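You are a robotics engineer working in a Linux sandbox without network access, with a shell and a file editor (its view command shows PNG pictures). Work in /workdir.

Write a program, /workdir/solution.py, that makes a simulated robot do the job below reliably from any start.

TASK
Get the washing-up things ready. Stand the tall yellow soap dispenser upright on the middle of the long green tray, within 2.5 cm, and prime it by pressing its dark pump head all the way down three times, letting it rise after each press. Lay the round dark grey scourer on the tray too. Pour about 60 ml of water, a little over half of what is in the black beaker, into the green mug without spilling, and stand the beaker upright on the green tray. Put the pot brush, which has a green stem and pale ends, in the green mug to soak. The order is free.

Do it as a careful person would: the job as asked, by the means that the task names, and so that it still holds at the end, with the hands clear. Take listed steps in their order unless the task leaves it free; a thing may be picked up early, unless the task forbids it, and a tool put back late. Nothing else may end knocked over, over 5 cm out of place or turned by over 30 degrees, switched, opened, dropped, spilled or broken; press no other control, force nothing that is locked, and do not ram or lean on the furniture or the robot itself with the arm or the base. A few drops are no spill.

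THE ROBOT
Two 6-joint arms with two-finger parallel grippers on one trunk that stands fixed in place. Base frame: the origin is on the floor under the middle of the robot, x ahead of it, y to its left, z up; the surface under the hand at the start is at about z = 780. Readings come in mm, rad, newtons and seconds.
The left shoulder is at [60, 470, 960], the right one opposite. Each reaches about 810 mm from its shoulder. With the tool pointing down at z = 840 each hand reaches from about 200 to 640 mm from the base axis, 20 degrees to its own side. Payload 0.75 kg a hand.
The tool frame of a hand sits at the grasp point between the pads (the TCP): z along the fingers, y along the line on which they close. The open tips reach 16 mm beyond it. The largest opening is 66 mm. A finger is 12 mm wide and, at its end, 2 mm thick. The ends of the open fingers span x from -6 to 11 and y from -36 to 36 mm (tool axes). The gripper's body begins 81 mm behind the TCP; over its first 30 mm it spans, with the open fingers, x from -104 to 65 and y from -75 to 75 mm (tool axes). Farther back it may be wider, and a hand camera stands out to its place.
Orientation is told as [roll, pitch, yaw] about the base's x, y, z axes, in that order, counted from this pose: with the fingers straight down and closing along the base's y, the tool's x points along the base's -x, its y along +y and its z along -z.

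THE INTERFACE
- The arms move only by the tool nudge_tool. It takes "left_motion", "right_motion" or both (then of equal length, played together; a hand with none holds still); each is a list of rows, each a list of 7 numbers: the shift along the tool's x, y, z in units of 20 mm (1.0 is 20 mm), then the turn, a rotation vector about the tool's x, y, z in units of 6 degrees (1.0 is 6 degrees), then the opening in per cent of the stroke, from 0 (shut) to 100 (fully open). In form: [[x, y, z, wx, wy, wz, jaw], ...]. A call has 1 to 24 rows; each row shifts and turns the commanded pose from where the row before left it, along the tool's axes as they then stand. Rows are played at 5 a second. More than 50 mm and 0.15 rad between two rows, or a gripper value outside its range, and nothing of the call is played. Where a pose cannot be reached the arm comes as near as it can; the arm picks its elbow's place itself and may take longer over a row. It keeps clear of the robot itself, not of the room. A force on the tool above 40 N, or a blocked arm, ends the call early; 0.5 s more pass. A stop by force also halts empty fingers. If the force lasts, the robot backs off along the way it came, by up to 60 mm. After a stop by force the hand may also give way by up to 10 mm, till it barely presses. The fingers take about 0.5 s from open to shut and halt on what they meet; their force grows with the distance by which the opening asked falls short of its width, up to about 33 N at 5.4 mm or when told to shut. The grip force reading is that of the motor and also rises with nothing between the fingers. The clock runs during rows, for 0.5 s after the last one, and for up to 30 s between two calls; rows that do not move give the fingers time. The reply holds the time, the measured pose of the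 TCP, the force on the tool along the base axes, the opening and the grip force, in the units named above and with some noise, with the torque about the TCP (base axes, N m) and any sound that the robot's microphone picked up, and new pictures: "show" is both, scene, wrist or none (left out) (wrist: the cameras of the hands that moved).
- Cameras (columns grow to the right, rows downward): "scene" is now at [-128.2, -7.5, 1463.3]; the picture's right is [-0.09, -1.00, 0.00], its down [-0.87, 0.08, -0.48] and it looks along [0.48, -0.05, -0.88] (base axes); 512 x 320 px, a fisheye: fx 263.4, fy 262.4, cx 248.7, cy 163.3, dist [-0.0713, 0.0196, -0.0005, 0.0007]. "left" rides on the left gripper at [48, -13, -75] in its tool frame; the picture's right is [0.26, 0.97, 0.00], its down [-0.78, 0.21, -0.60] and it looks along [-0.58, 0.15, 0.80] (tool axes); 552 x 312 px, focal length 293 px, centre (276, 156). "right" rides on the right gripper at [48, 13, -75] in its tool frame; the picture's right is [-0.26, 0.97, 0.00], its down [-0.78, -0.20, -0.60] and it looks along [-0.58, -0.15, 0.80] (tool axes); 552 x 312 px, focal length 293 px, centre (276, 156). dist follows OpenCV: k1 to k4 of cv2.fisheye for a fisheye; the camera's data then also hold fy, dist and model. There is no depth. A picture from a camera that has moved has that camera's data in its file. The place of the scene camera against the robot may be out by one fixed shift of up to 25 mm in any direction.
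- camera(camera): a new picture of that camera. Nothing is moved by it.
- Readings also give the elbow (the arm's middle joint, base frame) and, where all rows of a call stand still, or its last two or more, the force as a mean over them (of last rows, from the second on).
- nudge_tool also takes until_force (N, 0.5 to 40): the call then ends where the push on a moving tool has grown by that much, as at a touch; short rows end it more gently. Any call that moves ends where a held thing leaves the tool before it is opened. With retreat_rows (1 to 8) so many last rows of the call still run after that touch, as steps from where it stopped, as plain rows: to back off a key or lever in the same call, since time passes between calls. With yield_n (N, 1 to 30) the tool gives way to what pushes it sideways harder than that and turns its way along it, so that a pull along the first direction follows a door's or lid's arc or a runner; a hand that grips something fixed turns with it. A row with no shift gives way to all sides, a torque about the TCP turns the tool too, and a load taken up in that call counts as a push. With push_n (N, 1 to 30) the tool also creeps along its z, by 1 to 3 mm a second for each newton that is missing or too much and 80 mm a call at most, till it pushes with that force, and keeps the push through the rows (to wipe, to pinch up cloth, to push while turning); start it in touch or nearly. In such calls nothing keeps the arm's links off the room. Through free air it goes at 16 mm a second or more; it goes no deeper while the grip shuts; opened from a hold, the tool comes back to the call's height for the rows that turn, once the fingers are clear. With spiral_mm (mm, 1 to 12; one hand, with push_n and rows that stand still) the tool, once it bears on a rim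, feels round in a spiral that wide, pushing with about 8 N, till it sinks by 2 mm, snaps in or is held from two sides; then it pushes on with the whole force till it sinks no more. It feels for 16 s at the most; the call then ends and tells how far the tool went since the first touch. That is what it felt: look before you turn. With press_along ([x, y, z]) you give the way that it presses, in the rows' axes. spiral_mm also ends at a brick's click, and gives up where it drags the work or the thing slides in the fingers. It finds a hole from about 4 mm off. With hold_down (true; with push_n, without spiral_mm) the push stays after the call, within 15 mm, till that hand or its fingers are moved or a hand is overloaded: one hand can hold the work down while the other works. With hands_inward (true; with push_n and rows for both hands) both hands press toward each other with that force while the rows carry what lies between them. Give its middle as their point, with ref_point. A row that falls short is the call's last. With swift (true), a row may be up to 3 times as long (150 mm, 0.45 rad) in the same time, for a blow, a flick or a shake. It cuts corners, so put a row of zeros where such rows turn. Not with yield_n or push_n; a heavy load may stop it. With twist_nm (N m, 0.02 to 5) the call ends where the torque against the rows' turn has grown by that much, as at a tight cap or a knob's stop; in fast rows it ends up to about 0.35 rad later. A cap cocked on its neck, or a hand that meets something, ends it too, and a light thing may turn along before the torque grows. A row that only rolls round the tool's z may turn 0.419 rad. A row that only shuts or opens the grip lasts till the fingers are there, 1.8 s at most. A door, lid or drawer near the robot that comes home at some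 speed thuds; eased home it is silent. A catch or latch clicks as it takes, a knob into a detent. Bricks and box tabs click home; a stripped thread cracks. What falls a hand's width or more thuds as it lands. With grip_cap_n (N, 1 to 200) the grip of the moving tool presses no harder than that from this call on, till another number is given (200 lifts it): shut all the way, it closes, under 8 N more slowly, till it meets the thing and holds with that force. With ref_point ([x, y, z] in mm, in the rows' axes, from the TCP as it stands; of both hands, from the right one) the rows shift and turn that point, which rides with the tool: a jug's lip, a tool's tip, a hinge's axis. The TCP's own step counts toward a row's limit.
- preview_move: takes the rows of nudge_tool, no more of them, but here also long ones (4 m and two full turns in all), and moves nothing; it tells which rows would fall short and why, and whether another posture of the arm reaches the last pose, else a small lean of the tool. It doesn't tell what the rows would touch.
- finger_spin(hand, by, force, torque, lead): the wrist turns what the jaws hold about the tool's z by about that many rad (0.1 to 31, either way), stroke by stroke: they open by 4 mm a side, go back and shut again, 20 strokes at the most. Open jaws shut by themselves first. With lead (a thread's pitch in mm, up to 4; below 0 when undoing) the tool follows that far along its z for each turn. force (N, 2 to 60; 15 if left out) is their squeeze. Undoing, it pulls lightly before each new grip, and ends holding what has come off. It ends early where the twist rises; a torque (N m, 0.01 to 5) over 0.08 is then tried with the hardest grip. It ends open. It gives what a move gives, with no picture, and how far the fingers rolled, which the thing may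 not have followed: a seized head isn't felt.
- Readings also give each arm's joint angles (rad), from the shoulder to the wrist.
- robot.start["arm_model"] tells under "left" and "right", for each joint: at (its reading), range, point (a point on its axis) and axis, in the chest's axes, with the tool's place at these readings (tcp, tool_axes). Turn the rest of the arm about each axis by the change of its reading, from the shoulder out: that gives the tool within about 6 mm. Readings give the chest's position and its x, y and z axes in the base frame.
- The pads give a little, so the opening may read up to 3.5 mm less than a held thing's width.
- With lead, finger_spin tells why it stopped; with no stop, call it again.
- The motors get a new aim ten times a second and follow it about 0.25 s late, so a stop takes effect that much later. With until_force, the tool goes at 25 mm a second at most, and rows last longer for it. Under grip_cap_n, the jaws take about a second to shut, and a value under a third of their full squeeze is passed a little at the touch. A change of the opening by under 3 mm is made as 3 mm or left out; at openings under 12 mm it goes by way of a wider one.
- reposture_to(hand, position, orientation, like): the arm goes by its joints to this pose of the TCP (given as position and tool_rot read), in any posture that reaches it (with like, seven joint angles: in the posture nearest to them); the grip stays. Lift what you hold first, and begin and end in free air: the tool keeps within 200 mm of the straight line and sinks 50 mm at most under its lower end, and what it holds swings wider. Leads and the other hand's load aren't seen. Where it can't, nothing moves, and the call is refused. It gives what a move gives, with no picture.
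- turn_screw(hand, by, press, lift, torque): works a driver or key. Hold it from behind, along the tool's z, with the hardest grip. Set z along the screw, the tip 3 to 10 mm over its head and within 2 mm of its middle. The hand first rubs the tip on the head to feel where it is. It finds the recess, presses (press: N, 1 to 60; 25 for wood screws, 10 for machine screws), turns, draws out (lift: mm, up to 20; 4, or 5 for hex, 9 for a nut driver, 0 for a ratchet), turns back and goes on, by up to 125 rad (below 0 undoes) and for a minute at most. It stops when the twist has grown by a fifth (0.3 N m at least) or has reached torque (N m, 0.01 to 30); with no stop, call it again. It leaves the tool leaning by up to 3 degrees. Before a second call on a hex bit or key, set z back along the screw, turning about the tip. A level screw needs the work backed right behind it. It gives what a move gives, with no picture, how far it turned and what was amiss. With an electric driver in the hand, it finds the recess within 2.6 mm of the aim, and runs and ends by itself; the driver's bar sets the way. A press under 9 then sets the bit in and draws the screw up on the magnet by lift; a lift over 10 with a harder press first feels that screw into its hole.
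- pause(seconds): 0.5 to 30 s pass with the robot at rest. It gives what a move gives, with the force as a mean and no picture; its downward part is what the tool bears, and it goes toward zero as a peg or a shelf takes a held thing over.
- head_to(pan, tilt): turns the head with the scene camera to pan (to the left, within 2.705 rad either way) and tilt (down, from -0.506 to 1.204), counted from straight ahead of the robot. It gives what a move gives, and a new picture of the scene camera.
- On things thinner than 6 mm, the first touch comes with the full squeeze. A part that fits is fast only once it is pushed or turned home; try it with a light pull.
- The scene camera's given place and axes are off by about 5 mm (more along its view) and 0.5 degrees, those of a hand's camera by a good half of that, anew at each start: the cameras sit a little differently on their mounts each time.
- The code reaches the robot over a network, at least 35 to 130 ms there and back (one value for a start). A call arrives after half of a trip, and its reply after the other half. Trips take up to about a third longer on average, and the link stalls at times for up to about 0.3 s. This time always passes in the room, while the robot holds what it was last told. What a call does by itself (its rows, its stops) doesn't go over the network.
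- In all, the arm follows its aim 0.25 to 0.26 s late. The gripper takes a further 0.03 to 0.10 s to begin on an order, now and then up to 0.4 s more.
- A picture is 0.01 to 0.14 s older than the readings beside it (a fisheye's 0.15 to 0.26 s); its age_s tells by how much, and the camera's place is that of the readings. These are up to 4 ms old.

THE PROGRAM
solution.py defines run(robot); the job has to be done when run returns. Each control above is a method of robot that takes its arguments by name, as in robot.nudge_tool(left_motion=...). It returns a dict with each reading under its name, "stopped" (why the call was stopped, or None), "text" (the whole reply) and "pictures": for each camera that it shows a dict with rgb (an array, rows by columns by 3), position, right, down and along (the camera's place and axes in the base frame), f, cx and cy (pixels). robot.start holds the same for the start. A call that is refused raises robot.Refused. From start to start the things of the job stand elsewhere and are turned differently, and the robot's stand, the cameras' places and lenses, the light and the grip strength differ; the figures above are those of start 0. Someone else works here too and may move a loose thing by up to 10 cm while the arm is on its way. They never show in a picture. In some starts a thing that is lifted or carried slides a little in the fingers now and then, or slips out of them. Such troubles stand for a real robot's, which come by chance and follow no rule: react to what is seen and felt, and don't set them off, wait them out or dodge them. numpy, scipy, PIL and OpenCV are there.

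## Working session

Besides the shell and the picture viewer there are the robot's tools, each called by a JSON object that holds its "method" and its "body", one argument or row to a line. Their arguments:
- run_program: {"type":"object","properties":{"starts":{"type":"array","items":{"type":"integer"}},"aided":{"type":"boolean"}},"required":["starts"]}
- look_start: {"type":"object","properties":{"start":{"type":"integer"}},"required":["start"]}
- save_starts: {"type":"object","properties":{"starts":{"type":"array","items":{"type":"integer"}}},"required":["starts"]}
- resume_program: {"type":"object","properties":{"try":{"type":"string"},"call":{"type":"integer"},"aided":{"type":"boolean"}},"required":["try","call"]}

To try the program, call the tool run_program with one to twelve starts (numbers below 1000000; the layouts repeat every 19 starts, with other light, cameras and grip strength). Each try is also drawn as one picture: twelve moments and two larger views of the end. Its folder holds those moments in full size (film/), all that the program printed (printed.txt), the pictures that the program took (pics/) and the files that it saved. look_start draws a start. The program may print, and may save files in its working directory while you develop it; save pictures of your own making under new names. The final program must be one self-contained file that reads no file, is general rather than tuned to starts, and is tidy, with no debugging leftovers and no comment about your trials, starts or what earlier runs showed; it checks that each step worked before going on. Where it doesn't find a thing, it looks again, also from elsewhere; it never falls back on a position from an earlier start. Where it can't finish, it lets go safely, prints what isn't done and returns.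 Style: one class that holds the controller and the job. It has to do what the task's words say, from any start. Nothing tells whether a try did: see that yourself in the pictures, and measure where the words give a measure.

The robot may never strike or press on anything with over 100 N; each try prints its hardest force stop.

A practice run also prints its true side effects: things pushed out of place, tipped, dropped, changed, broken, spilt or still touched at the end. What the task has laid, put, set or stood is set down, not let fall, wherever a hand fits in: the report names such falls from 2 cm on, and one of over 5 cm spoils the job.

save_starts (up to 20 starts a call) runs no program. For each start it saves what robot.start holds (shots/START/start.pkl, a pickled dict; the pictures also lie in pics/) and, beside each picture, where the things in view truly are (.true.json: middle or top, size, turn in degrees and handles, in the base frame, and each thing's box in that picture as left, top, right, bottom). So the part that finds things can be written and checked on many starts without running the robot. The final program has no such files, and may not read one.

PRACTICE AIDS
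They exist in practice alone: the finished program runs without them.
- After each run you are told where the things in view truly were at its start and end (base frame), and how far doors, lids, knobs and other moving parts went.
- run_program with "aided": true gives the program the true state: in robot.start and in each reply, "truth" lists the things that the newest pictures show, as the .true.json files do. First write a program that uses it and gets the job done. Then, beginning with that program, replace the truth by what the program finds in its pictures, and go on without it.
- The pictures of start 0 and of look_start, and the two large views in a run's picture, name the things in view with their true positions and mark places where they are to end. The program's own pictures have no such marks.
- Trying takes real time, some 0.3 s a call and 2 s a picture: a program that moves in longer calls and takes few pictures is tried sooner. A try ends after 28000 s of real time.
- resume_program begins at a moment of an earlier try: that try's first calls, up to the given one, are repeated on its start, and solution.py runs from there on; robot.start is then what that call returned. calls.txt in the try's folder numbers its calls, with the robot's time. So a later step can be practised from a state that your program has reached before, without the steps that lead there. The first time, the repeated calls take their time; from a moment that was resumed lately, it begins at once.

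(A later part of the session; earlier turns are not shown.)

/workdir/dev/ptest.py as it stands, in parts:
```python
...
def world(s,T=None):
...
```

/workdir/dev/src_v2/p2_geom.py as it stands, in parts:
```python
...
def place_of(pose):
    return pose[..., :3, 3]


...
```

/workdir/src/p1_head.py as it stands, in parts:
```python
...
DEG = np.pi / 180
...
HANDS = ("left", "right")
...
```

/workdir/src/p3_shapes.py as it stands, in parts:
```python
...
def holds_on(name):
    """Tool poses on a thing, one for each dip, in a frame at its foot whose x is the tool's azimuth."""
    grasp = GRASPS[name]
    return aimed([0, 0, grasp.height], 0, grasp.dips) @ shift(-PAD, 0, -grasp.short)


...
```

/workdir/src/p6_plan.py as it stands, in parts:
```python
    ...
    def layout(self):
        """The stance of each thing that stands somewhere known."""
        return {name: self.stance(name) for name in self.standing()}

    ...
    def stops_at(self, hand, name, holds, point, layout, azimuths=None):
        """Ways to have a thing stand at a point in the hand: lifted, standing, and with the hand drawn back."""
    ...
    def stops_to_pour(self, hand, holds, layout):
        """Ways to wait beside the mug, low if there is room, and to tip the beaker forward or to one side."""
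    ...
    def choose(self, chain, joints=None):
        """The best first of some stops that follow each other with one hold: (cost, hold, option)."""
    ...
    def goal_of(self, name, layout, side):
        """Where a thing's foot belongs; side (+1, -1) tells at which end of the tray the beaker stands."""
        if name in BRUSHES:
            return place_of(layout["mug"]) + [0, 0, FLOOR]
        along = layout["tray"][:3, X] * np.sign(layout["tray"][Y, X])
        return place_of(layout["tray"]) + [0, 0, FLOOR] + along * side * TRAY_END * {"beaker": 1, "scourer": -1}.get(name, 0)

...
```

```bash
cd /workdir; cat src/p7_job.py; cat dev/build.sh; cat dev/ptest.py; cat dev/hlog.py
```

```text
    # Handling

    def check_hold(self, hand):
        """Make sure that the fingers still hold what they held, and as they held it."""
        name = self.held_by(hand)
        if not name or -4 < self.readings[hand + "_width"] - self.arms[hand].width < 0.9:
            return
        thing, self.arms[hand].width = self.things[name], self.readings[hand + "_width"]
        if self.arms[hand].width < 4:
            self.settle(name, self.stance(name), 40)
            thing.dropped = thing.doubtful = True
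            raise Setback(f"the {name} has slipped from the fingers")
        thing.grip = thing.grip @ shift(0, 0, -SLIDE)
        raise Setback(f"the {name} has slid in the fingers")

    def travel(self, hand, goal):
        """Go to a posture by the safest route."""
        if not any(self.glide(hand, self.route(hand, goal), 18 if self.held_by(hand) else 32) for _ in range(3)):
            raise Setback(f"the {hand} arm is held up")

    def park(self, hand):
        if np.abs(self.joints(hand) - self.rest_joints(hand)).max() > 0.15:
            self.travel(hand, self.rest_joints(hand))
        if self.arms[hand].jaw < 100:
            self.set_jaw(hand, OPENING)

    def inspect(self, hands, point, distance):
        """Look at a point with the hand that has the better view of it."""
        (cost, joints), hand = min(((self.viewpoint(hand, point, distance), hand) for hand in hands),
                                   key=lambda choice: choice[0][0])
        if cost > HOPELESS:
            raise Setback("there is no place to look from")
        self.travel(hand, joints)
        return self.look(hand)

    def middle_of(self, name):
        return place_of(self.stance(name)) + [0, 0, HEIGHT[name] / 2]

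    def examine(self, hand, name, distance):
        """Take a close look at a thing, which has to be there."""
        view = self.inspect([hand], self.middle_of(name), distance)
        if name not in view.seen:
            self.things[name].doubtful = True
            raise Setback(f"the {name} is not where it seemed to be")
        return view

    def confirm(self, name, busy):
        """See where a thing is now, if need be with the hand that is not busy."""
        if name not in self.look("scene").seen:
            seen = self.inspect([OTHER[busy]], self.middle_of(name), 380).seen
            self.park(OTHER[busy])
            if name not in seen:
                raise Setback(f"the {name} is not to be seen")

    def pick_up(self, plan):
        """Take hold of a thing and lift it."""
        hand, name, arm, manner = plan.hand, plan.name, self.arms[plan.hand], GRASPS[plan.name]
        self.travel(hand, plan.ready)
        seen = self.look("scene").seen + self.look(hand).seen
        moved = place_of(self.stance(name)) - plan.origin
        if name not in seen or np.linalg.norm(moved) > 15:
            raise Setback(f"the {name} is no longer where it was")
        grasp = shift(moved) @ plan.grasp
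        self.home_in(hand, grasp @ shift(0, 0, min(manner.short, 0) - 34), 1.5)
        arm.release, arm.bare_trim = OPENING, arm.trim
        self.move_to(hand, grasp, 7)
        if self.miss(hand, grasp) > 8 or abs(self.set_jaw(hand, 0) - manner.width) > 6:
            raise Setback(f"the {name} is not between the fingers")
        arm.width, arm.release = self.readings[hand + "_width"], manner.release
        grip = np.linalg.inv(self.tool(hand)) @ self.stance(name)
        if name == "fallen brush":
            name, grip = self.rename(name, "brush"), grip @ LYING @ turn(Z, np.pi / 2)
        off_centre = transform(grip, np.array([[0, 0, manner.height]]))[0, Y]
        self.things[name].hand, self.things[name].grip = hand, shift(0, -off_centre, 0) @ grip
        self.move_to(hand, shift(0, 0, CARRY_HEIGHT) @ self.tool(hand), 9, free=True)
        self.look("scene")

    def hold_of(self, hand):
        """The tool's pose on what it holds, in a frame at the foot whose x is the tool's azimuth."""
        hold = np.linalg.inv(self.things[self.held_by(hand)].grip)
        return turn(Z, np.arctan2(hold[X, Y], hold[Y, Y])) @ hold

    def hover(self, hand, base, stops_for):
        """Carry what is held to the best of some stops, again if it or the base has moved: (stops, option)."""
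        thing = self.things[self.held_by(hand)]
        for _ in range(4):
            stops, before, grip = stops_for(), place_of(self.stance(base)), thing.grip
            cost, _, option = self.choose([stops], self.joints(hand))
            if cost > HOPELESS:
                raise Setback(f"the {hand} hand cannot get to the {base}")
            self.travel(hand, stops.joints[0, option, 0])
            self.confirm(base, hand)
            if np.linalg.norm(place_of(self.stance(base)) - before) < 8 and thing.grip is grip:
                return stops, option
        raise Setback(f"the {base} does not stay in its place")

    def put_down(self, hand, goal):
        """Carry what is held to goal() and stand it there."""
        name = self.held_by(hand)
        stops, option = self.hover(hand, "mug" if name == "brush" else "tray", lambda: self.stops_at(
            hand, name, self.hold_of(hand)[None], goal(), self.layout()))
        above, standing = stops.poses[0, option, :2]
        correction = shift(goal() - place_of(standing @ self.things[name].grip))
        self.home_in(hand, correction @ above, GRASPS[name].leeway)
        self.move_to(hand, shift(0, 0, 28) @ correction @ standing, 8)
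        self.lower(hand)

    def lower(self, hand):
        """Lower what is held till it stands, and let go."""
        name = self.held_by(hand)
        commands, stalls = [self.arms[hand].command], 0
        for _, lag, went in self.sink(hand, 4, place_of(self.stance(name))[Z] - TABLE + SLIDE + 28):
            commands.append(self.arms[hand].command)
            stalls = stalls + 1 if went < 1.6 else 0
            if stalls >= 2 and lag > 8:
                break
        else:
            self.check_hold(hand)
            raise Setback(f"the {name} has not come to stand")
        self.send(hand, commands[-3:-2])
        self.settle(name, self.stance(name), 4)
        self.things[name].dropped = False
        self.let_go(hand)

    def let_go(self, hand):
        """Open the fingers, and draw them back from what they are around."""
        arm = self.arms[hand]
        self.set_jaw(hand, arm.release)
        arm.release, arm.trim = None, arm.bare_trim
        self.move_to(hand, self.tool(hand) @ shift(0, 0, -STAND_OFF), 9)

    def set_aside(self, hand):
        """Stand what is held on the table: right where it is if there is room, else on a free spot."""
        name, layout = self.held_by(hand), self.layout()
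        stance = self.stance(name)
        below = np.r_[place_of(stance)[:2], self.table_top()]
        lowered = self.solve(hand, shift(below - place_of(stance)) @ self.tool(hand))
        if (stance[Z, Z] > 0.99 and self.has_room(name, layout, below[None], 40)[0]
                and not np.isnan(lowered).any() and self.risk(hand, lowered, layout) < 6):
            return self.lower(hand)
        spots = self.free_spots(name, layout)
        costs = [self.choose([self.stops_at(hand, name, self.hold_of(hand)[None], spot, layout)], self.joints(hand))[0]
                 + np.linalg.norm(spot - below) / 200 for spot in spots]
        self.put_down(hand, lambda: spots[np.argmin(costs)])

    def pour(self, hand, in_beaker):
        """Tip the held beaker over the mug, briskly so that the water does not cling, and right it again."""
        stops, option = self.hover(hand, "mug", lambda: self.stops_to_pour(hand, self.hold_of(hand)[None], self.layout()))
        mug, heading = place_of(self.stance("mug")), stops.headings[option]
        hold, grip = turn(Z, -stops.sides[option]) @ self.hold_of(hand), self.things["beaker"].grip
        upright = beside(mug, heading, HEIGHT["mug"]) @ hold
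        low = brim_tilt(in_beaker) - 9 * DEG
        high = brim_tilt(in_beaker - PORTION + self.in_mug) + POUR_LEAD
        down = np.r_[np.arange(high, low, -4 * DEG)[::-1], [high] * 3]
        up = np.arange(high - 7 * DEG, low - 7 * DEG, -7 * DEG)
        self.move_to(hand, upright, 12, free=True)
        try:
            self.home_in(hand, pouring(mug, heading, low, POUR_GAP) @ hold, 2.5)
            self.look("scene")
            if np.linalg.norm(place_of(self.stance("mug")) - mug) > 10 or self.things["beaker"].grip is not grip:
                raise Setback("the beaker's lip is not over the mug")
            path = self.follow(hand, pouring(mug, heading, np.r_[down, up], POUR_GAP + np.r_[0 * down, 0 * up + 6]) @ hold)
            self.pours, self.in_mug, self.gauged = self.pours + 1, PORTION, False
            self.send(hand, self.commands_for(hand, self.joints(hand), path), swift=True)
        finally:
            self.move_to(hand, upright, 12)

    def bring(self, plan, goal):
        """Move a thing to goal(), and pour from it on the way if that is the plan."""
        hand, name = plan.hand, plan.name
        if name not in BRUSHES:
            self.inspect([hand], goal() + [0, 0, 30], 360)
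        if name in BRUSHES or plan.pour:
            self.examine(hand, "mug", 320)
        view = self.examine(hand, name, 270)
        in_beaker = self.water_in(view, name) if plan.pour else 0
        plan = self.plan_move(name, goal(), self.layout(), plan.pour, [hand])
        if plan.cost > HOPELESS or in_beaker is None:
            raise Setback(f"the {name} cannot be taken as planned")
        self.pick_up(plan)
        if plan.pour:
            self.pour(hand, in_beaker)
        self.put_down(hand, goal)

    def press(self, hand, touch):
        """Press the pump head down till it stops, and let it rise."""
        self.home_in(hand, shift(0, 0, 14) @ touch, 2.5)
        height, bottomed = place_of(self.tool(hand) - touch)[Z], False
        for sunk, lag, went in self.sink(hand, 8, 120):
            bottomed = lag > 40 and went < 1.2
            if bottomed or sunk - height > PUMP_TRAVEL + 14:
                break
        depth = place_of(touch - self.tool(hand))[Z]
        self.move_to(hand, shift(0, 0, 28) @ touch, 8)
        if not bottomed or depth < PUMP_TRAVEL / 2:
            raise Setback("the pump head has not gone down")
        self.presses += 1

    def prime(self):
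        hand = self.plan_press(self.layout()).hand
        self.examine(hand, "dispenser", 330)
        plan = self.plan_press(self.layout(), [hand])
        if plan.cost > HOPELESS:
            raise Setback("the pump head is out of reach")
        self.set_jaw(hand, 0)
        self.travel(hand, plan.ready)
        self.confirm("dispenser", hand)
        moved = place_of(self.stance("dispenser")) - plan.origin
        if np.linalg.norm(moved) > 10:
            raise Setback("the dispenser is no longer where it was")
        while self.presses < PRESSES:
            self.press(hand, shift(moved) @ plan.touch)

    # The job

    def must_pour(self):
        return self.in_mug < PORTION - 12 and self.pours < 3

    def in_place(self, name):
        base = "mug" if name == "brush" else "tray"
        if not {name, base} <= set(self.known()) or self.things[name].dropped or name == "fallen brush":
            return False
        point = place_of(self.stance(name))
        if name == "dispenser":
            return np.linalg.norm((point - place_of(self.stance(base)))[:2]) < 18
        return self.rests_on(base, point, 8 if name == "brush" else 24)

    def undone(self):
        jobs = [f"the {name} is not in its place" for name in self.things if name in GRASPS and not self.in_place(name)]
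        if abs(self.in_mug - PORTION) > 12:
            jobs.append(f"the mug holds about {self.in_mug:.0f} ml")
        if self.presses < PRESSES:
            jobs.append(f"the pump has been pressed {self.presses} times")
        return jobs

    def seek(self, name):
        """Look for a thing with the hands' cameras: where it was, and then all over the table."""
        thing = self.things[name]
        points = [self.middle_of(name)] * thing.found + [np.array([440, y, TABLE]) for y in (0, 200, -200, 380, -400)]
        for number, point in enumerate(points):
            view = self.inspect(HANDS, point, 450 if number else 330)
            self.park(view.camera)
            if any(self.things[seen] is thing for seen in view.seen):
                return
            thing.doubtful = thing.found
        self.failures[name] += 2

    def take_stock(self):
        """With both arms out of the way, see where everything is and how much water the mug holds."""
        seen = self.look("scene").seen
        for name in list(self.things):
            if name in self.things and name not in seen and self.failures[name] < MOST_FAILURES:
                self.seek(name)
        if not self.gauged and "mug" in self.known():
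            view = self.inspect(HANDS, self.middle_of("mug"), 240)
            self.park(view.camera)
            water = self.water_in(view, "mug")
            self.in_mug, self.gauged = self.in_mug if water is None else water, True

    def next_step(self):
        """Do the next piece of the job; tell whether there was one."""
        layout, known = self.layout(), self.known()
        wanted = [name for name in self.things if name in GRASPS and self.failures[name] < MOST_FAILURES
                  and (not self.in_place(name) or name == "beaker" and self.must_pour())]
        watered = not self.must_pour() or "beaker" in known or "beaker" not in wanted
        todo = frozenset(name for name in wanted if {name, "tray"} <= set(known) and (name not in BRUSHES or watered)
                         and ("mug" in known or name not in BRUSHES and (name != "beaker" or not self.must_pour())))
        if todo:
            taken = [side for side in (1, -1) for name in ("beaker", "scourer") if self.in_place(name)
                     and np.linalg.norm(place_of(layout[name]) - self.goal_of(name, layout, side)) < TRAY_END]
            (_, plan), side = min(((self.plan_order(todo, layout, side, {}), side) for side in taken[:1] or (1, -1)),
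                                  key=lambda choice: choice[0][0])
            self.task = plan.name
            if plan.cost < HOPELESS:
                self.bring(plan, lambda: self.goal_of(plan.name, self.layout(), side))
            else:
                first, spot = self.plan_relay(plan.name, self.goal_of(plan.name, layout, side), layout, plan.pour)
                self.bring(first, lambda: spot)
        elif self.presses < PRESSES and self.in_place("dispenser") and self.failures["pump"] < MOST_FAILURES:
            self.task = "pump"
            self.prime()
        else:
            return bool(wanted) and max(self.failures["tray"], self.failures["mug"]) < MOST_FAILURES
        return True

    def clear_hands(self):
        """Stand down whatever is held, and bring both arms to rest."""
        for hand in HANDS:
            if self.held_by(hand):
                self.set_aside(hand)
            elif self.arms[hand].release:
                self.let_go(hand)
        for hand in HANDS:
            self.park(hand)

    def get_ready(self):
        """Rest the arms, turn the head to the table, and let all three cameras see it."""
        for hand in HANDS:
            self.wake(hand)
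        self.readings = self.robot.head_to(pan=0.0, tilt=HEAD_TILT)
        self.look("scene")
        self.ready = True
        for hand in HANDS:
            self.sight_fingers(hand)
        for hand in HANDS:
            self.inspect([hand], np.array([460, 70 * SIDE[hand], TABLE + 20]), 470)
            self.park(hand)

    def give_up(self):
        """Leave off safely: lower what is still held where it is, and draw the arms back."""
        for hand in HANDS if self.ready else ():
            with contextlib.suppress(Setback, self.robot.Refused):
                if self.held_by(hand):
                    self.lower(hand)
                elif self.arms[hand].release:
                    self.let_go(hand)
                self.park(hand)

    def run(self):
        for _ in range(MOST_ROUNDS):
            try:
                if not self.ready:
                    self.get_ready()
                self.clear_hands()
                self.take_stock()
                if not self.next_step():
                    break
            except (Setback, self.robot.Refused) as setback:
                self.failures[self.task] += 1
                print(f"Trying again: {setback}.")
        else:
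            self.give_up()
        print("Not done: " + "; ".join(self.undone()) + "." if self.undone() else "All is done.")


def run(robot):
    WashingUp(robot).run()
#!/bin/bash
# build.sh [harness files...]  -> solution.py
cd /workdir; cat src/p*.py "$@" > solution.py; python -m py_compile solution.py && wc -l solution.py
from cfit import *
from multiprocessing import Pool
def world(s,T=None):
    st=pickle.load(open(f'/workdir/shots/{s}/start.pkl','rb'))
    if T is None:
        T={}
        for c in('scene','left','right'): T.update(truth_of(json.load(open(f'/workdir/shots/{s}/pics/000_{c}.true.json'))['things']))
    r=Fake(st); r.reply=st; w=WashingUp(r); seed(w,T); w.hunt=lambda *a:(0,0,None); w.vote_on_turn=lambda *a:0
    for c in('scene','left','right'): w.look(c)
    w.state[:]=0; seed(w,T); w.readings=dict(st)
    for h in HANDS: w.readings[h+'_joint angles']=np.insert(w.rest_joints(h),2,0)
    w.must_pour=lambda: True
    return w
def one(s):
    w=world(s); t=time.time(); todo=frozenset(GRASPS); L=w.layout()
    K={sd:{} for sd in(1,-1)}; C={sd:w.plan_order(todo,L,sd,K[sd])[0] for sd in(1,-1)}; sd=min(C,key=C.get); o=f'{s} {C[1]:.0f}/{C[-1]:.0f} {time.time()-t:.0f}s'
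    while todo:
        p=K[sd][todo][1]; g=p.grasp; o+=f' | {p.name[:3]} {p.hand[0]} {p.cost:.1f} d{np.arcsin(-g[2,2])/DEG:.0f} a{(np.arctan2(g[1,2],g[0,2])-bearing(p.hand,g[:3,3]))/DEG:.0f}'
        L={**L,p.name:shift(w.goal_of(p.name,L,sd))}; todo=todo-{p.name}
    p=w.plan_press(L); return o+f' | press {p.hand[0]} {p.cost:.1f} d{np.arcsin(-p.touch[2,2])/DEG:.0f}'
if __name__=='__main__':
    print([round(brim_tilt(v)/DEG,1) for v in (112,81,52)])
    for o in Pool(2).map(one,range(19)): print(o)


# ---- development wrapper (logs, pictures); not part of the final program
import pickle, time, traceback, os
np.set_printoptions(precision=1, suppress=True, linewidth=220)
TN={'soap dispenser':'dispenser','sponge tray':'tray','tea mug':'mug','beaker':'beaker','pot brush':'brush','steel scourer':'scourer','soap pump':'pump'}
class Spy:
    def __init__(s,robot): s.r=robot; s.start=robot.start; s.Refused=robot.Refused; s.calls=[]; s.truth={}; s.n=0; s.see(robot.start)
    def see(s,rep):
        for t in rep.get('truth',[]):
            if t['name'] in TN: s.truth[TN[t['name']]]=t
    def __getattr__(s,k):
        def f(**kw):
            rep=getattr(s.r,k)(**kw); s.n+=1; s.see(rep); s.last=rep
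            s.calls.append((k,kw,{a:b for a,b in rep.items() if a not in('pictures',)}))
            if rep.get('stopped') or any('out of reach' in a for a in rep): LOG('  STOP',rep.get('stopped'),[a for a in rep if 'out of reach' in a]); NOTE.append(f"stop@{s.n}:{str(rep.get('stopped'))[:12]}")
            snd=[l for l in rep.get('text','').split('\n') if 'sound' in l or 'heard' in l]
            if snd: LOG('  SOUND',snd); NOTE.append(f'sound@{s.n}')
            watch(rep)
            return rep
        return f
PREV={}
def watch(rep):
    w=W[0]
    if w is None: return
    keep=w.readings
    if 'left_position' in rep: w.readings=rep
    for t in rep.get('truth',[]):
        n=TN.get(t['name'])
        if n=='brush' and n not in w.things: n='fallen brush'
        if n not in w.things: continue
        h=w.things[n].hand; c=np.array(t['centre'],float); tilt=t.get('tilt',0)
        if h: c=transform(np.linalg.inv(w.tool(h)),c[None])[0] if 0 else c-transform(w.stance(n),np.array([[0,0,HEIGHT[n]/2]]))[0]; tilt=tilt-np.arccos(min(w.stance(n)[2,2],1))/DEG
        p=PREV.get(n)
        if h and p and p[0]!=h: p=PREV[n]=(h,p[1]-transform(w.stance(n),np.array([[0,0,HEIGHT[n]/2]]))[0]*[1,1,0]-[0,0,w.table_top()+w.things[n].lift+HEIGHT[n]/2],0)
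        if p is None or p[0]!=h: PREV[n]=(h,c,tilt); continue
        if np.linalg.norm(c-p[1])>(7 if h else 3) or abs(tilt-p[2])>5:
            LOG('  TRUE',n,'in hand' if h else 'loose',c-p[1],'tilt',float(tilt),'w',rep.get(str(h)+'_width'),'z',float(t['centre'][2]-TABLE-HEIGHT[n]/2)); PREV[n]=(h,c,tilt)
            if np.linalg.norm(c-p[1])>9: NOTE.append(f"{'slid' if h else 'moved'}:{n[:3]}@{w.robot.n}:{np.linalg.norm(c-p[1]):.0f}")
    w.readings=keep
LINES=[]; NOTE=[]; W=[None]
def LOG(*a): LINES.append(f'{W[0].robot.n:3d} '+' '.join(f'{x:.1f}' if isinstance(x,float) else str(x) for x in a))
def tpos(t,n):
    c=np.array(t['centre'][:2],float); y=t['yaw']*DEG
    return c-15*np.array([np.cos(y),np.sin(y)])*(n=='mug')
def overlay(w,view):
    im=np.uint8(255*(view.rgb[...,::-1]/255)**.75).copy(); cam=w.camera_pose(view,w.state)
    e=np.uint8(view.owner==len(PARTS)); im[(e-cv2.erode(e,None))>0]=(0,0,255)
    for n in w.things:
        if not w.things[n].found: continue
        for use in('find','turn'):
            for col,P,N,m in w.outline(view,cam,n,w.stance(n),use,70):
                u,d=project(view,cam,P)
                for p,v in zip(u,w.in_sight(view,n,u,d)):
                    if v: im[int(p[1]+.5),int(p[0]+.5)]=(255,255,0) if n in view.seen else (255,0,255)
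    return im
class Dev(WashingUp):
    def look(s,camera):
        before={n:place_of(s.stance(n)) for n in s.standing()}
        v=super().look(camera); cam=s.camera_pose(v,s.state); T=s.robot.truth
        sc=' '.join('%s%s%.2f/%.1f'%(n[:3],' ' if n in v.seen else '!',*m) for n in s.standing() for m in [s.match(v,cam,n,s.stance(n))] if m[1]>.2)
        mv=[f'{n} {place_of(s.stance(n))-before[n]}' for n in before if n in s.things and np.linalg.norm(place_of(s.stance(n))-before[n])>9]
        err=''
        if all(n.split()[-1] in T and s.things[n].found for n in s.things):
            E={n:place_of(s.stance(n))[:2]-tpos(T[n.split()[-1]],n) for n in s.things}; m=np.median(list(E.values()),0); err=' | '+' '.join(f'{n[:3]}{e-m}' for n,e in E.items() if np.linalg.norm(e-m)>4 or s.things[n].hand)
        LOG('look',camera,sc,err,*(['MOVED',mv] if mv else []))
        os.makedirs('ov',exist_ok=True); cv2.imwrite(f'ov/{s.robot.n:03d}_{camera}.jpg',overlay(s,v),[1,92])
        s.pics.append((s.robot.n,camera,s.robot.last,s.readings,s.state.copy(),s.doubt.copy(),{n:dict(vars(t)) for n,t in s.things.items()}))
        return v
    def sight_fingers(s,h):
        super().sight_fingers(h); LOG('seat',h,s.state[SLOT[h]][:3])
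    def watch_grip(s,v,n):
        g=s.things[n].grip; a=s.stance(n); m=s.match(v,s.camera_pose(v,s.state),n,a); super().watch_grip(v,n)
        LOG('  grip',n,'%.2f/%.1f'%m,*([] if s.things[n].grip is g else ['CHANGED',place_of(s.stance(n)-a),to_vector(np.linalg.inv(a)@s.stance(n))[3:]/DEG]))
        if s.things[n].grip is not g: NOTE.append(f'regrip:{n[:3]}@{s.robot.n}')
    def water_in(s,v,n):
        r=super().water_in(v,n); LOG('water',n,r); NOTE.append(f'{n} {r and round(r,1)}ml'); return r
    def glide(s,hand,path,pace,free=True):
        r=super().glide(hand,path,pace,free); m=place_of(s.tool(hand)-s.pose_at(hand,np.atleast_2d(path)[-1]))
        LOG(' glide',hand[0],len(path),'at',place_of(s.tool(hand)).round(),'miss',m,'q',(s.joints(hand)/DEG).round(),'w',s.readings[hand+'_width']); return r
    def sink(s,hand,step,reach):
        p=place_of(s.tool(hand)); o=[]
        try:
            for x in super().sink(hand,step,reach): o.append(round(float(x[2]),1)); yield x
        finally: LOG(' sink',o,'drift',place_of(s.tool(hand))-p,'z',float(place_of(s.stance(s.held_by(hand)))[2]-TABLE-s.state[SLOT['table']][0]) if s.held_by(hand) else '','F',s.readings[hand+'_force'])
    def set_jaw(s,hand,w):
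        r=super().set_jaw(hand,w); LOG(' jaw',hand[0],w,r); return r
def wrap(k):
    def f(s,*a):
        d=[(f'{x.name if hasattr(x,"name") else ""} {x.hand} cost {x.cost:.1f} dip {np.arcsin(-x.grasp[2,2])/DEG:.0f}' if isinstance(x,SimpleNamespace) else x) for x in a if isinstance(x,(str,float,SimpleNamespace))]
        LOG(k.upper(),*d)
        if k=='bring': NOTE.append(a[0].name[:3]+a[0].hand[0].upper())
        try: return getattr(WashingUp,k)(s,*a)
        except Setback as e: LOG('SETBACK in',k,e); raise
    setattr(Dev,k,f)
for k in('bring','pick_up','put_down','pour','press','prime','seek','confirm','let_go','take_stock','set_aside','lower','examine'): wrap(k)
def run(robot):
    w=W[0]=Dev(Spy(robot)); w.pics=[]; t0=time.process_time()
    try: w.run()
    except Exception: LOG(traceback.format_exc()); print(traceback.format_exc()[-600:])
    finally:
        print(*NOTE,f'calls {w.robot.n} t {w.readings["t"]:.0f} cpu {time.process_time()-t0:.0f}')
        open('log.txt','w').write('\n'.join(LINES)+'\n'); pickle.dump((w.robot.calls,w.pics),open('log.pkl','wb'))
```

```bash
cd /workdir; export OMP_NUM_THREADS=1 OPENBLAS_NUM_THREADS=1; sed -i "s/todo=frozenset(GRASPS)/todo=frozenset(['dispenser','beaker','brush','scourer'])/" dev/ptest.py; dev/build.sh; cd dev; head -30 cfit.py; time python ptest.py
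```

```text
1547 solution.py
from vtest import *
import json
def seed(w,T):
    for n,v in T.items():
        w.things[n].found=True; w.things[n].votes=np.zeros(36); w.state[SLOT[n]]=v; w.forget(n,[.7,.7,.02])
    w.forget('table',[.5])
def gather(w,v,out,tag):
    cam=w.camera_pose(v,w.state); sh=v.shades-w.wood[v.camera]; allm=np.zeros(v.owner.shape,np.uint8)
    rs=np.random.default_rng(0)
    for k,n in enumerate(PARTS):
        if n not in v.seen: continue
        if w.match(v,cam,n,w.stance(n))[0]<.3: continue
        for p in PARTS[n]:
            if not p.colour or (p.use=='turn' and n=='mug'): continue
            u,d=project(v,cam,transform(w.stance(n),p.points))
            if d.min()<20: continue
            m=np.zeros(v.owner.shape,np.uint8); cv2.fillConvexPoly(m,np.int32(np.clip(cv2.convexHull(np.float32(u)),-5000,5000).round()),1)
            m=cv2.erode(m,None,iterations=1 if v.camera=='scene' else 2)&(v.owner==k)&(v.depth>0)
            x=sh[m>0]
            if len(x)>4: out.append((p.colour,n,v.camera,tag,x[rs.integers(len(x),size=150)]))
    for name,sel in (('wood',(np.abs(w.cells[:,1]+30)<330)&(w.cells[:,0]>300)&(w.cells[:,0]<520)),('far',(np.abs(w.cells[:,1])>400)|(w.cells[:,0]>620))):
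        u,d=project(v,cam,w.cells[sel]); ok=(d>0)&(pick(v.owner,u)<0)&(pick(v.depth,u)>0); x=pick(sh,u[ok])
        if len(x)>40: out.append((name,name,v.camera,tag,x[rs.integers(len(x),size=300)]))
if __name__=='__main__':
    out=[]; ims=[]
    for s in range(59):
        st=pickle.load(open(f'/workdir/shots/{s}/start.pkl','rb')); T={}
        for c in('scene','left','right'): T.update(truth_of(json.load(open(f'/workdir/shots/{s}/pics/000_{c}.true.json'))['things']))
        r=Fake(st); r.reply=st; w=WashingUp(r); seed(w,T)
        w.hunt=lambda *a:(0,0,None)
[np.float64(41.4), np.float64(54.3), np.float64(63.1)]
0 1/4 1s | sco r 0.3 d58 a24 | dis l 0.1 d3 a24 | bea l 0.9 d40 a-36 | bru r 0.0 d80 a15 | press l 0.1 d33
1 2/43 1s | bea l 0.9 d33 a48 | bru r 0.0 d66 a-2 | dis l 0.0 d3 a24 | sco r 0.5 d32 a48 | press l 0.1 d33
2 1/6 1s | sco r 0.2 d70 a12 | dis r 0.0 d3 a12 | bea l 0.3 d40 a-60 | bru r 0.1 d66 a-48 | press l 0.1 d33
3 2/43 1s | bea l 0.3 d33 a60 | bru r 0.0 d66 a20 | sco r 1.3 d32 a-48 | dis l 0.0 d3 a24 | press l 0.2 d33
4 3/44 1s | dis l 0.0 d3 a-24 | bea l 1.7 d26 a-48 | bru r 0.2 d52 a-55 | sco r 1.4 d32 a24 | press l 0.3 d33
5 1/2 1s | sco r 0.2 d70 a12 | dis l 0.1 d3 a-24 | bea l 0.9 d40 a-36 | bru r 0.0 d80 a-15 | press l 0.1 d33
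6 2/43 1s | bea l 1.1 d33 a60 | bru r 0.2 d38 a-57 | sco r 0.2 d70 a-0 | dis l 0.1 d3 a-36 | press r 0.4 d33
7 2/3 1s | sco r 0.3 d70 a36 | bea r 1.8 d33 a-72 | dis r 0.0 d3 a-12 | bru r 0.1 d80 a53 | press r 0.0 d42
8 3/2 1s | bea l 0.3 d33 a60 | bru r 0.3 d38 a88 | sco l 1.7 d32 a24 | dis l 0.0 d9 a-12 | press l 0.0 d42
9 2/48 1s | sco r 1.2 d40 a73 | dis l 0.1 d3 a-24 | bea l 0.7 d40 a-48 | bru r 0.0 d66 a15 | press l 0.1 d33
10 2/6 1s | sco r 0.3 d58 a36 | dis r 0.0 d3 a-12 | bea l 1.4 d26 a-48 | bru r 0.3 d80 a84 | press r 0.1 d33
11 16/42 1s | dis l 1.2 d3 a-36 | bea l 13.6 d26 a-48 | bru r 0.0 d80 a-21 | sco r 0.4 d40 a48 | press r 0.1 d33
12 5/84 0s | sco r 3.1 d32 a48 | dis l 0.0 d3 a-24 | bea l 0.9 d40 a-48 | bru r 0.3 d66 a78 | press l 0.5 d33
13 2/3 1s | sco r 0.4 d58 a-36 | dis l 0.0 d3 a-24 | bea l 0.9 d26 a-60 | bru r 0.3 d38 a72 | press l 0.1 d33
14 2/2 1s | sco r 1.7 d40 a72 | bea r 0.3 d47 a-48 | bru r 0.0 d80 a16 | dis l 0.1 d3 a-24 | press r 0.1 d33
15 2/43 1s | bea l 1.1 d47 a-36 | bru l 0.0 d52 a-11 | sco r 1.0 d40 a-36 | dis l 0.0 d3 a-24 | press l 0.3 d33
16 1/42 1s | bea l 0.4 d40 a36 | bru r 0.3 d66 a-75 | sco r 0.2 d70 a-24 | dis l 0.0 d9 a12 | press l 0.0 d42
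17 3/42 1s | dis l 0.0 d3 a24 | bea l 1.8 d26 a-48 | bru r 0.3 d80 a84 | sco r 0.7 d40 a60 | press l 0.2 d33
18 2/42 1s | bea l 1.1 d40 a48 | bru r 0.1 d66 a37 | sco r 0.5 d32 a48 | dis l 0.0 d3 a24 | press l 0.1 d33
real	0m23.600s
user	0m41.073s
sys	0m1.413s
```

```bash
cd /workdir; export OMP_NUM_THREADS=1 OPENBLAS_NUM_THREADS=1; cd dev; cat > p11.py <<'E'
from ptest import *
import sys
w=world(int(sys.argv[1])); L=w.layout()
for n in L: print(n,place_of(L[n]).round(),round(np.arctan2(L[n][1,0],L[n][0,0])/DEG))
for sd in (1,-1):
  for hand in HANDS:
    holds=holds_on('beaker'); goal=w.goal_of('beaker',L,sd)
    ch=[w.stops_at(hand,'beaker',holds,place_of(L['beaker']),L),w.stops_to_pour(hand,holds,L),w.stops_at(hand,'beaker',holds,goal,L)]
    print(sd,hand,[c.cost.min(1).round(1).tolist() for c in ch], round(w.choose(ch)[0],1))
E
python p11.py 11; cd ..; dev/build.sh dev/hlog.py
```

```text
tray [623. -52. 780.] 83
dispenser [573. 164. 780.] 178
mug [ 371. -178.  780.] -124
beaker [392.  73. 780.] -120
brush [ 372. -386.  780.] 174
scourer [ 467. -350.  780.] 74
1 left [[0.0, 0.0, 0.0, 0.1, 0.1], [12.5, 25.0, 26.0, inf, inf], [1.6, 1.7, 3.5, 22.4, inf]] 14.2
1 right [[0.0, 0.0, 0.0, 0.0, 0.0], [0.0, 0.0, 0.0, 0.1, 0.1], [inf, inf, inf, inf, inf]] inf
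-1 left [[0.0, 0.0, 0.0, 0.1, 0.1], [12.5, 25.0, 26.0, inf, inf], [inf, inf, inf, inf, inf]] inf
-1 right [[0.0, 0.0, 0.0, 0.0, 0.0], [0.0, 0.0, 0.0, 0.1, 0.1], [0.1, 0.1, 0.1, 0.1, 0.0]] 0.1
1650 solution.py
```

{"method": "run_program", "body": {
  "starts": [5,6,7,11],
  "aided": true
}}

```text
start 5: the program ran to its end; ended at 298 s after 200 calls; force stops 0; side effects: none; picture: runs/021_start5/film.png
truly, at the start (base frame, mm): soap dispenser middle [403.0, 175.0, 887.0], turned 6.0 degrees; sponge tray middle [554.0, -5.0, 788.0], turned 95.0 degrees; soap pump middle [405.0, 158.0, 1024.0], slid to -0.0 (shut 0.0, open 14.0); steel scourer middle [486.0, -334.0, 793.0], turned -69.0 degrees; beaker middle [414.0, 62.0, 823.0], turned -56.0 degrees; tea mug middle [292.0, -113.0, 828.0], turned -59.0 degrees; pot brush middle [391.0, -152.0, 839.0], turned -151.0 degrees; water jug middle [350.0, 410.0, 845.0], turned -90.0 degrees; rice measure middle [540.0, 470.0, 815.0], turned -90.0 degrees
truly, at the end (base frame, mm): soap dispenser middle [544.0, -8.0, 891.0], turned -10.0 degrees; sponge tray middle [555.0, -4.0, 788.0], turned 95.0 degrees; soap pump middle [542.0, -25.0, 1028.0], slid to -0.0 (shut 0.0, open 14.0); steel scourer middle [564.0, -74.0, 797.0], turned -60.0 degrees; beaker middle [543.0, 73.0, 827.0], turned -33.0 degrees; tea mug middle [292.0, -113.0, 828.0], turned -58.0 degrees; pot brush middle [284.0, -101.0, 843.0], turned -121.0 degrees; water jug middle [350.0, 410.0, 845.0], turned -90.0 degrees; rice measure middle [540.0, 470.0, 815.0], turned -90.0 degrees
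truly, parts that move: soap pump slides from 0 (shut) to 14 (open) mm: -0 at the start, -0 to 14 on the way, -0 at the end; table stove knob turns from 0 (shut) to 150 (open) degrees: 0 at the start, 0 to 0 on the way, 0 at the end; cartridge lock lever slides from 0 (shut) to 28 (open) mm: 27.7 at the start, 27.7 to 27.7 on the way, 27.7 at the end; cartridge cover turns from 0 (shut) to 115 (open) degrees: -0 at the start, -0 to -0 on the way, -0 at the end; sesame mill crank turns from 0 (shut) to 360 (open) degrees: -0 at the start, -0 to -0 on the way, -0 at the end; rice cooker cook key slides from 0 (shut) to 2 (open) mm: -0 at the start, -0 to -0 on the way, -0 at the end; rice cooker lid turns from 0 (shut) to 100 (open) degrees: -0 at the start, -0 to -0 on the way, -0 at the end
All is done.
scoR disL slid:dis@62:11 beaL beaker 112.7ml mug 64.9ml bruR calls 200 t 298 cpu 21

start 6: the program ran to its end; ended at 332 s after 211 calls; force stops 0; side effects: none; picture: runs/021_start6/film.png
truly, at the start (base frame, mm): soap dispenser middle [538.0, 203.0, 887.0], turned 102.0 degrees; sponge tray middle [604.0, -16.0, 788.0], turned -122.0 degrees; soap pump middle [555.0, 207.0, 1024.0], slid to -0.0 (shut 0.0, open 14.0); steel scourer middle [515.0, -206.0, 793.0], turned -158.0 degrees; beaker middle [305.0, 133.0, 823.0], turned -55.0 degrees; tea mug middle [415.0, 42.0, 828.0], turned -74.0 degrees; pot brush middle [403.0, -257.0, 839.0], turned 153.0 degrees
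truly, at the end (base frame, mm): soap dispenser middle [601.0, -19.0, 891.0], turned 100.0 degrees; sponge tray middle [604.0, -16.0, 788.0], turned -122.0 degrees; soap pump middle [618.0, -16.0, 1028.0], slid to -0.0 (shut 0.0, open 14.0); steel scourer middle [565.0, -78.0, 797.0], turned 152.0 degrees; beaker middle [647.0, 50.0, 827.0], turned -73.0 degrees; tea mug middle [415.0, 42.0, 828.0], turned -74.0 degrees; pot brush middle [412.0, 60.0, 843.0], turned -159.0 degrees; water jug middle [400.0, 460.0, 845.0], turned -90.0 degrees
truly, parts that move: soap pump slides from 0 (shut) to 14 (open) mm: -0 at the start, -0 to 14 on the way, -0 at the end; rice cooker cook key slides from 0 (shut) to 2 (open) mm: -0 at the start, -0 to -0 on the way, -0 at the end; cartridge lock lever slides from 0 (shut) to 28 (open) mm: 27.7 at the start, 27.7 to 27.7 on the way, 27.7 at the end; table stove knob turns from 0 (shut) to 150 (open) degrees: 0 at the start, 0 to 0 on the way, 0 at the end; cartridge cover turns from 0 (shut) to 115 (open) degrees: -0 at the start, -0 to -0 on the way, -0 at the end; rice cooker lid turns from 0 (shut) to 100 (open) degrees: -0 at the start, -0 to -0 on the way, -0 at the end; sesame mill crank turns from 0 (shut) to 360 (open) degrees: -0 at the start, -0 to -0 on the way, -0 at the end
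Trying again: the scourer is no longer where it was.
All is done.
beaL beaker 112.4ml mug 57.5ml bruR scoR moved:sco@102:20 moved:sco@103:30 moved:sco@104:43 scoR disL calls 211 t 332 cpu 22

start 7: the program ran to its end; ended at 351 s after 226 calls; force stops 0; side effects: none; picture: runs/021_start7/film.png
truly, at the start (base frame, mm): soap dispenser middle [364.0, 129.0, 887.0], turned 9.0 degrees; sponge tray middle [588.0, -122.0, 788.0], turned -80.0 degrees; soap pump middle [367.0, 112.0, 1024.0], slid to -0.0 (shut 0.0, open 14.0); steel scourer middle [391.0, -460.0, 793.0], turned -166.0 degrees; beaker middle [358.0, -63.0, 823.0], turned -65.0 degrees; tea mug middle [315.0, -167.0, 828.0], turned 166.0 degrees; pot brush middle [321.0, -351.0, 839.0], turned -102.0 degrees; water jug middle [350.0, 310.0, 845.0], turned -90.0 degrees
truly, at the end (base frame, mm): soap dispenser middle [585.0, -124.0, 891.0], turned -33.0 degrees; sponge tray middle [590.0, -121.0, 788.0], turned -80.0 degrees; soap pump middle [575.0, -138.0, 1028.0], slid to -0.0 (shut 0.0, open 14.0); steel scourer middle [603.0, -188.0, 797.0], turned -164.0 degrees; beaker middle [580.0, -41.0, 827.0], turned -42.0 degrees; tea mug middle [315.0, -167.0, 828.0], turned 166.0 degrees; pot brush middle [329.0, -167.0, 843.0], turned -132.0 degrees; water jug middle [350.0, 310.0, 845.0], turned -90.0 degrees
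truly, parts that move: soap pump slides from 0 (shut) to 14 (open) mm: -0 at the start, -0 to 14 on the way, -0 at the end; rice cooker cook key slides from 0 (shut) to 2 (open) mm: -0 at the start, -0 to -0 on the way, -0 at the end; table stove knob turns from 0 (shut) to 150 (open) degrees: 0 at the start, 0 to 0 on the way, 0 at the end; cartridge lock lever slides from 0 (shut) to 28 (open) mm: 27.7 at the start, 27.7 to 27.7 on the way, 27.7 at the end; cartridge cover turns from 0 (shut) to 115 (open) degrees: -0 at the start, -0 to -0 on the way, -0 at the end; rice cooker lid turns from 0 (shut) to 100 (open) degrees: -0 at the start, -0 to -0 on the way, -0 at the end; sesame mill crank turns from 0 (shut) to 360 (open) degrees: -0 at the start, -0 to -0 on the way, -0 at the end
Trying again: the dispenser is no longer where it was.
All is done.
scoR beaR beaker 112.2ml mug 60.1ml disR disR bruR calls 226 t 351 cpu 23

start 11: the program ran to its end; ended at 455 s after 285 calls; force stops 5, the hardest at 40 N; side effects: none; picture: runs/021_start11/film.png
truly, at the start (base frame, mm): soap dispenser middle [573.0, 164.0, 887.0], turned -92.0 degrees; sponge tray middle [623.0, -52.0, 788.0], turned 83.0 degrees; soap pump middle [556.0, 164.0, 1024.0], slid to -0.0 (shut 0.0, open 14.0); steel scourer middle [467.0, -350.0, 793.0], turned 74.0 degrees; beaker middle [392.0, 73.0, 823.0], turned -120.0 degrees; tea mug middle [363.0, -190.0, 828.0], turned -124.0 degrees; pot brush middle [372.0, -386.0, 839.0], turned 174.0 degrees; water jug middle [400.0, 409.0, 845.0], turned -90.0 degrees
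truly, at the end (base frame, mm): soap dispenser middle [617.0, -51.0, 891.0], turned -92.0 degrees; sponge tray middle [623.0, -52.0, 788.0], turned 83.0 degrees; soap pump middle [600.0, -50.0, 1028.0], slid to -0.0 (shut 0.0, open 14.0); steel scourer middle [612.0, -125.0, 797.0], turned 37.0 degrees; beaker middle [626.0, 25.0, 827.0], turned -17.0 degrees; tea mug middle [363.0, -190.0, 828.0], turned -124.0 degrees; pot brush middle [373.0, -175.0, 843.0], turned -136.0 degrees; water jug middle [400.0, 409.0, 845.0], turned -90.0 degrees
truly, parts that move: soap pump slides from 0 (shut) to 14 (open) mm: -0 at the start, -0 to 14 on the way, -0 at the end; rice cooker cook key slides from 0 (shut) to 2 (open) mm: -0 at the start, -0 to -0 on the way, -0 at the end; cartridge lock lever slides from 0 (shut) to 28 (open) mm: 27.7 at the start, 27.7 to 27.7 on the way, 27.7 at the end; table stove knob turns from 0 (shut) to 150 (open) degrees: 0 at the start, 0 to 0 on the way, 0 at the end; rice cooker lid turns from 0 (shut) to 100 (open) degrees: -0 at the start, -0 to -0 on the way, -0 at the end; cartridge cover turns from 0 (shut) to 115 (open) degrees: -0 at the start, -0 to -0 on the way, -0 at the end; sesame mill crank turns from 0 (shut) to 360 (open) degrees: -0 at the start, -0 to -0 on the way, -0 at the end
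Trying again: the dispenser is no longer where it was.
Trying again: the left hand is held up.
Trying again: the left hand does not get to its goal.
Trying again: the scourer is no longer where it was.
All is done.
disL disL beaL beaker 111.7ml stop@79:stopped in r stop@80:stopped in r stop@81:stopped in r stop@83:stopped in r stop@87:stopped in r mug 61.5ml beaL bruR scoR moved:sco@167:55 scoR beaL calls 285 t 455 cpu 31
```

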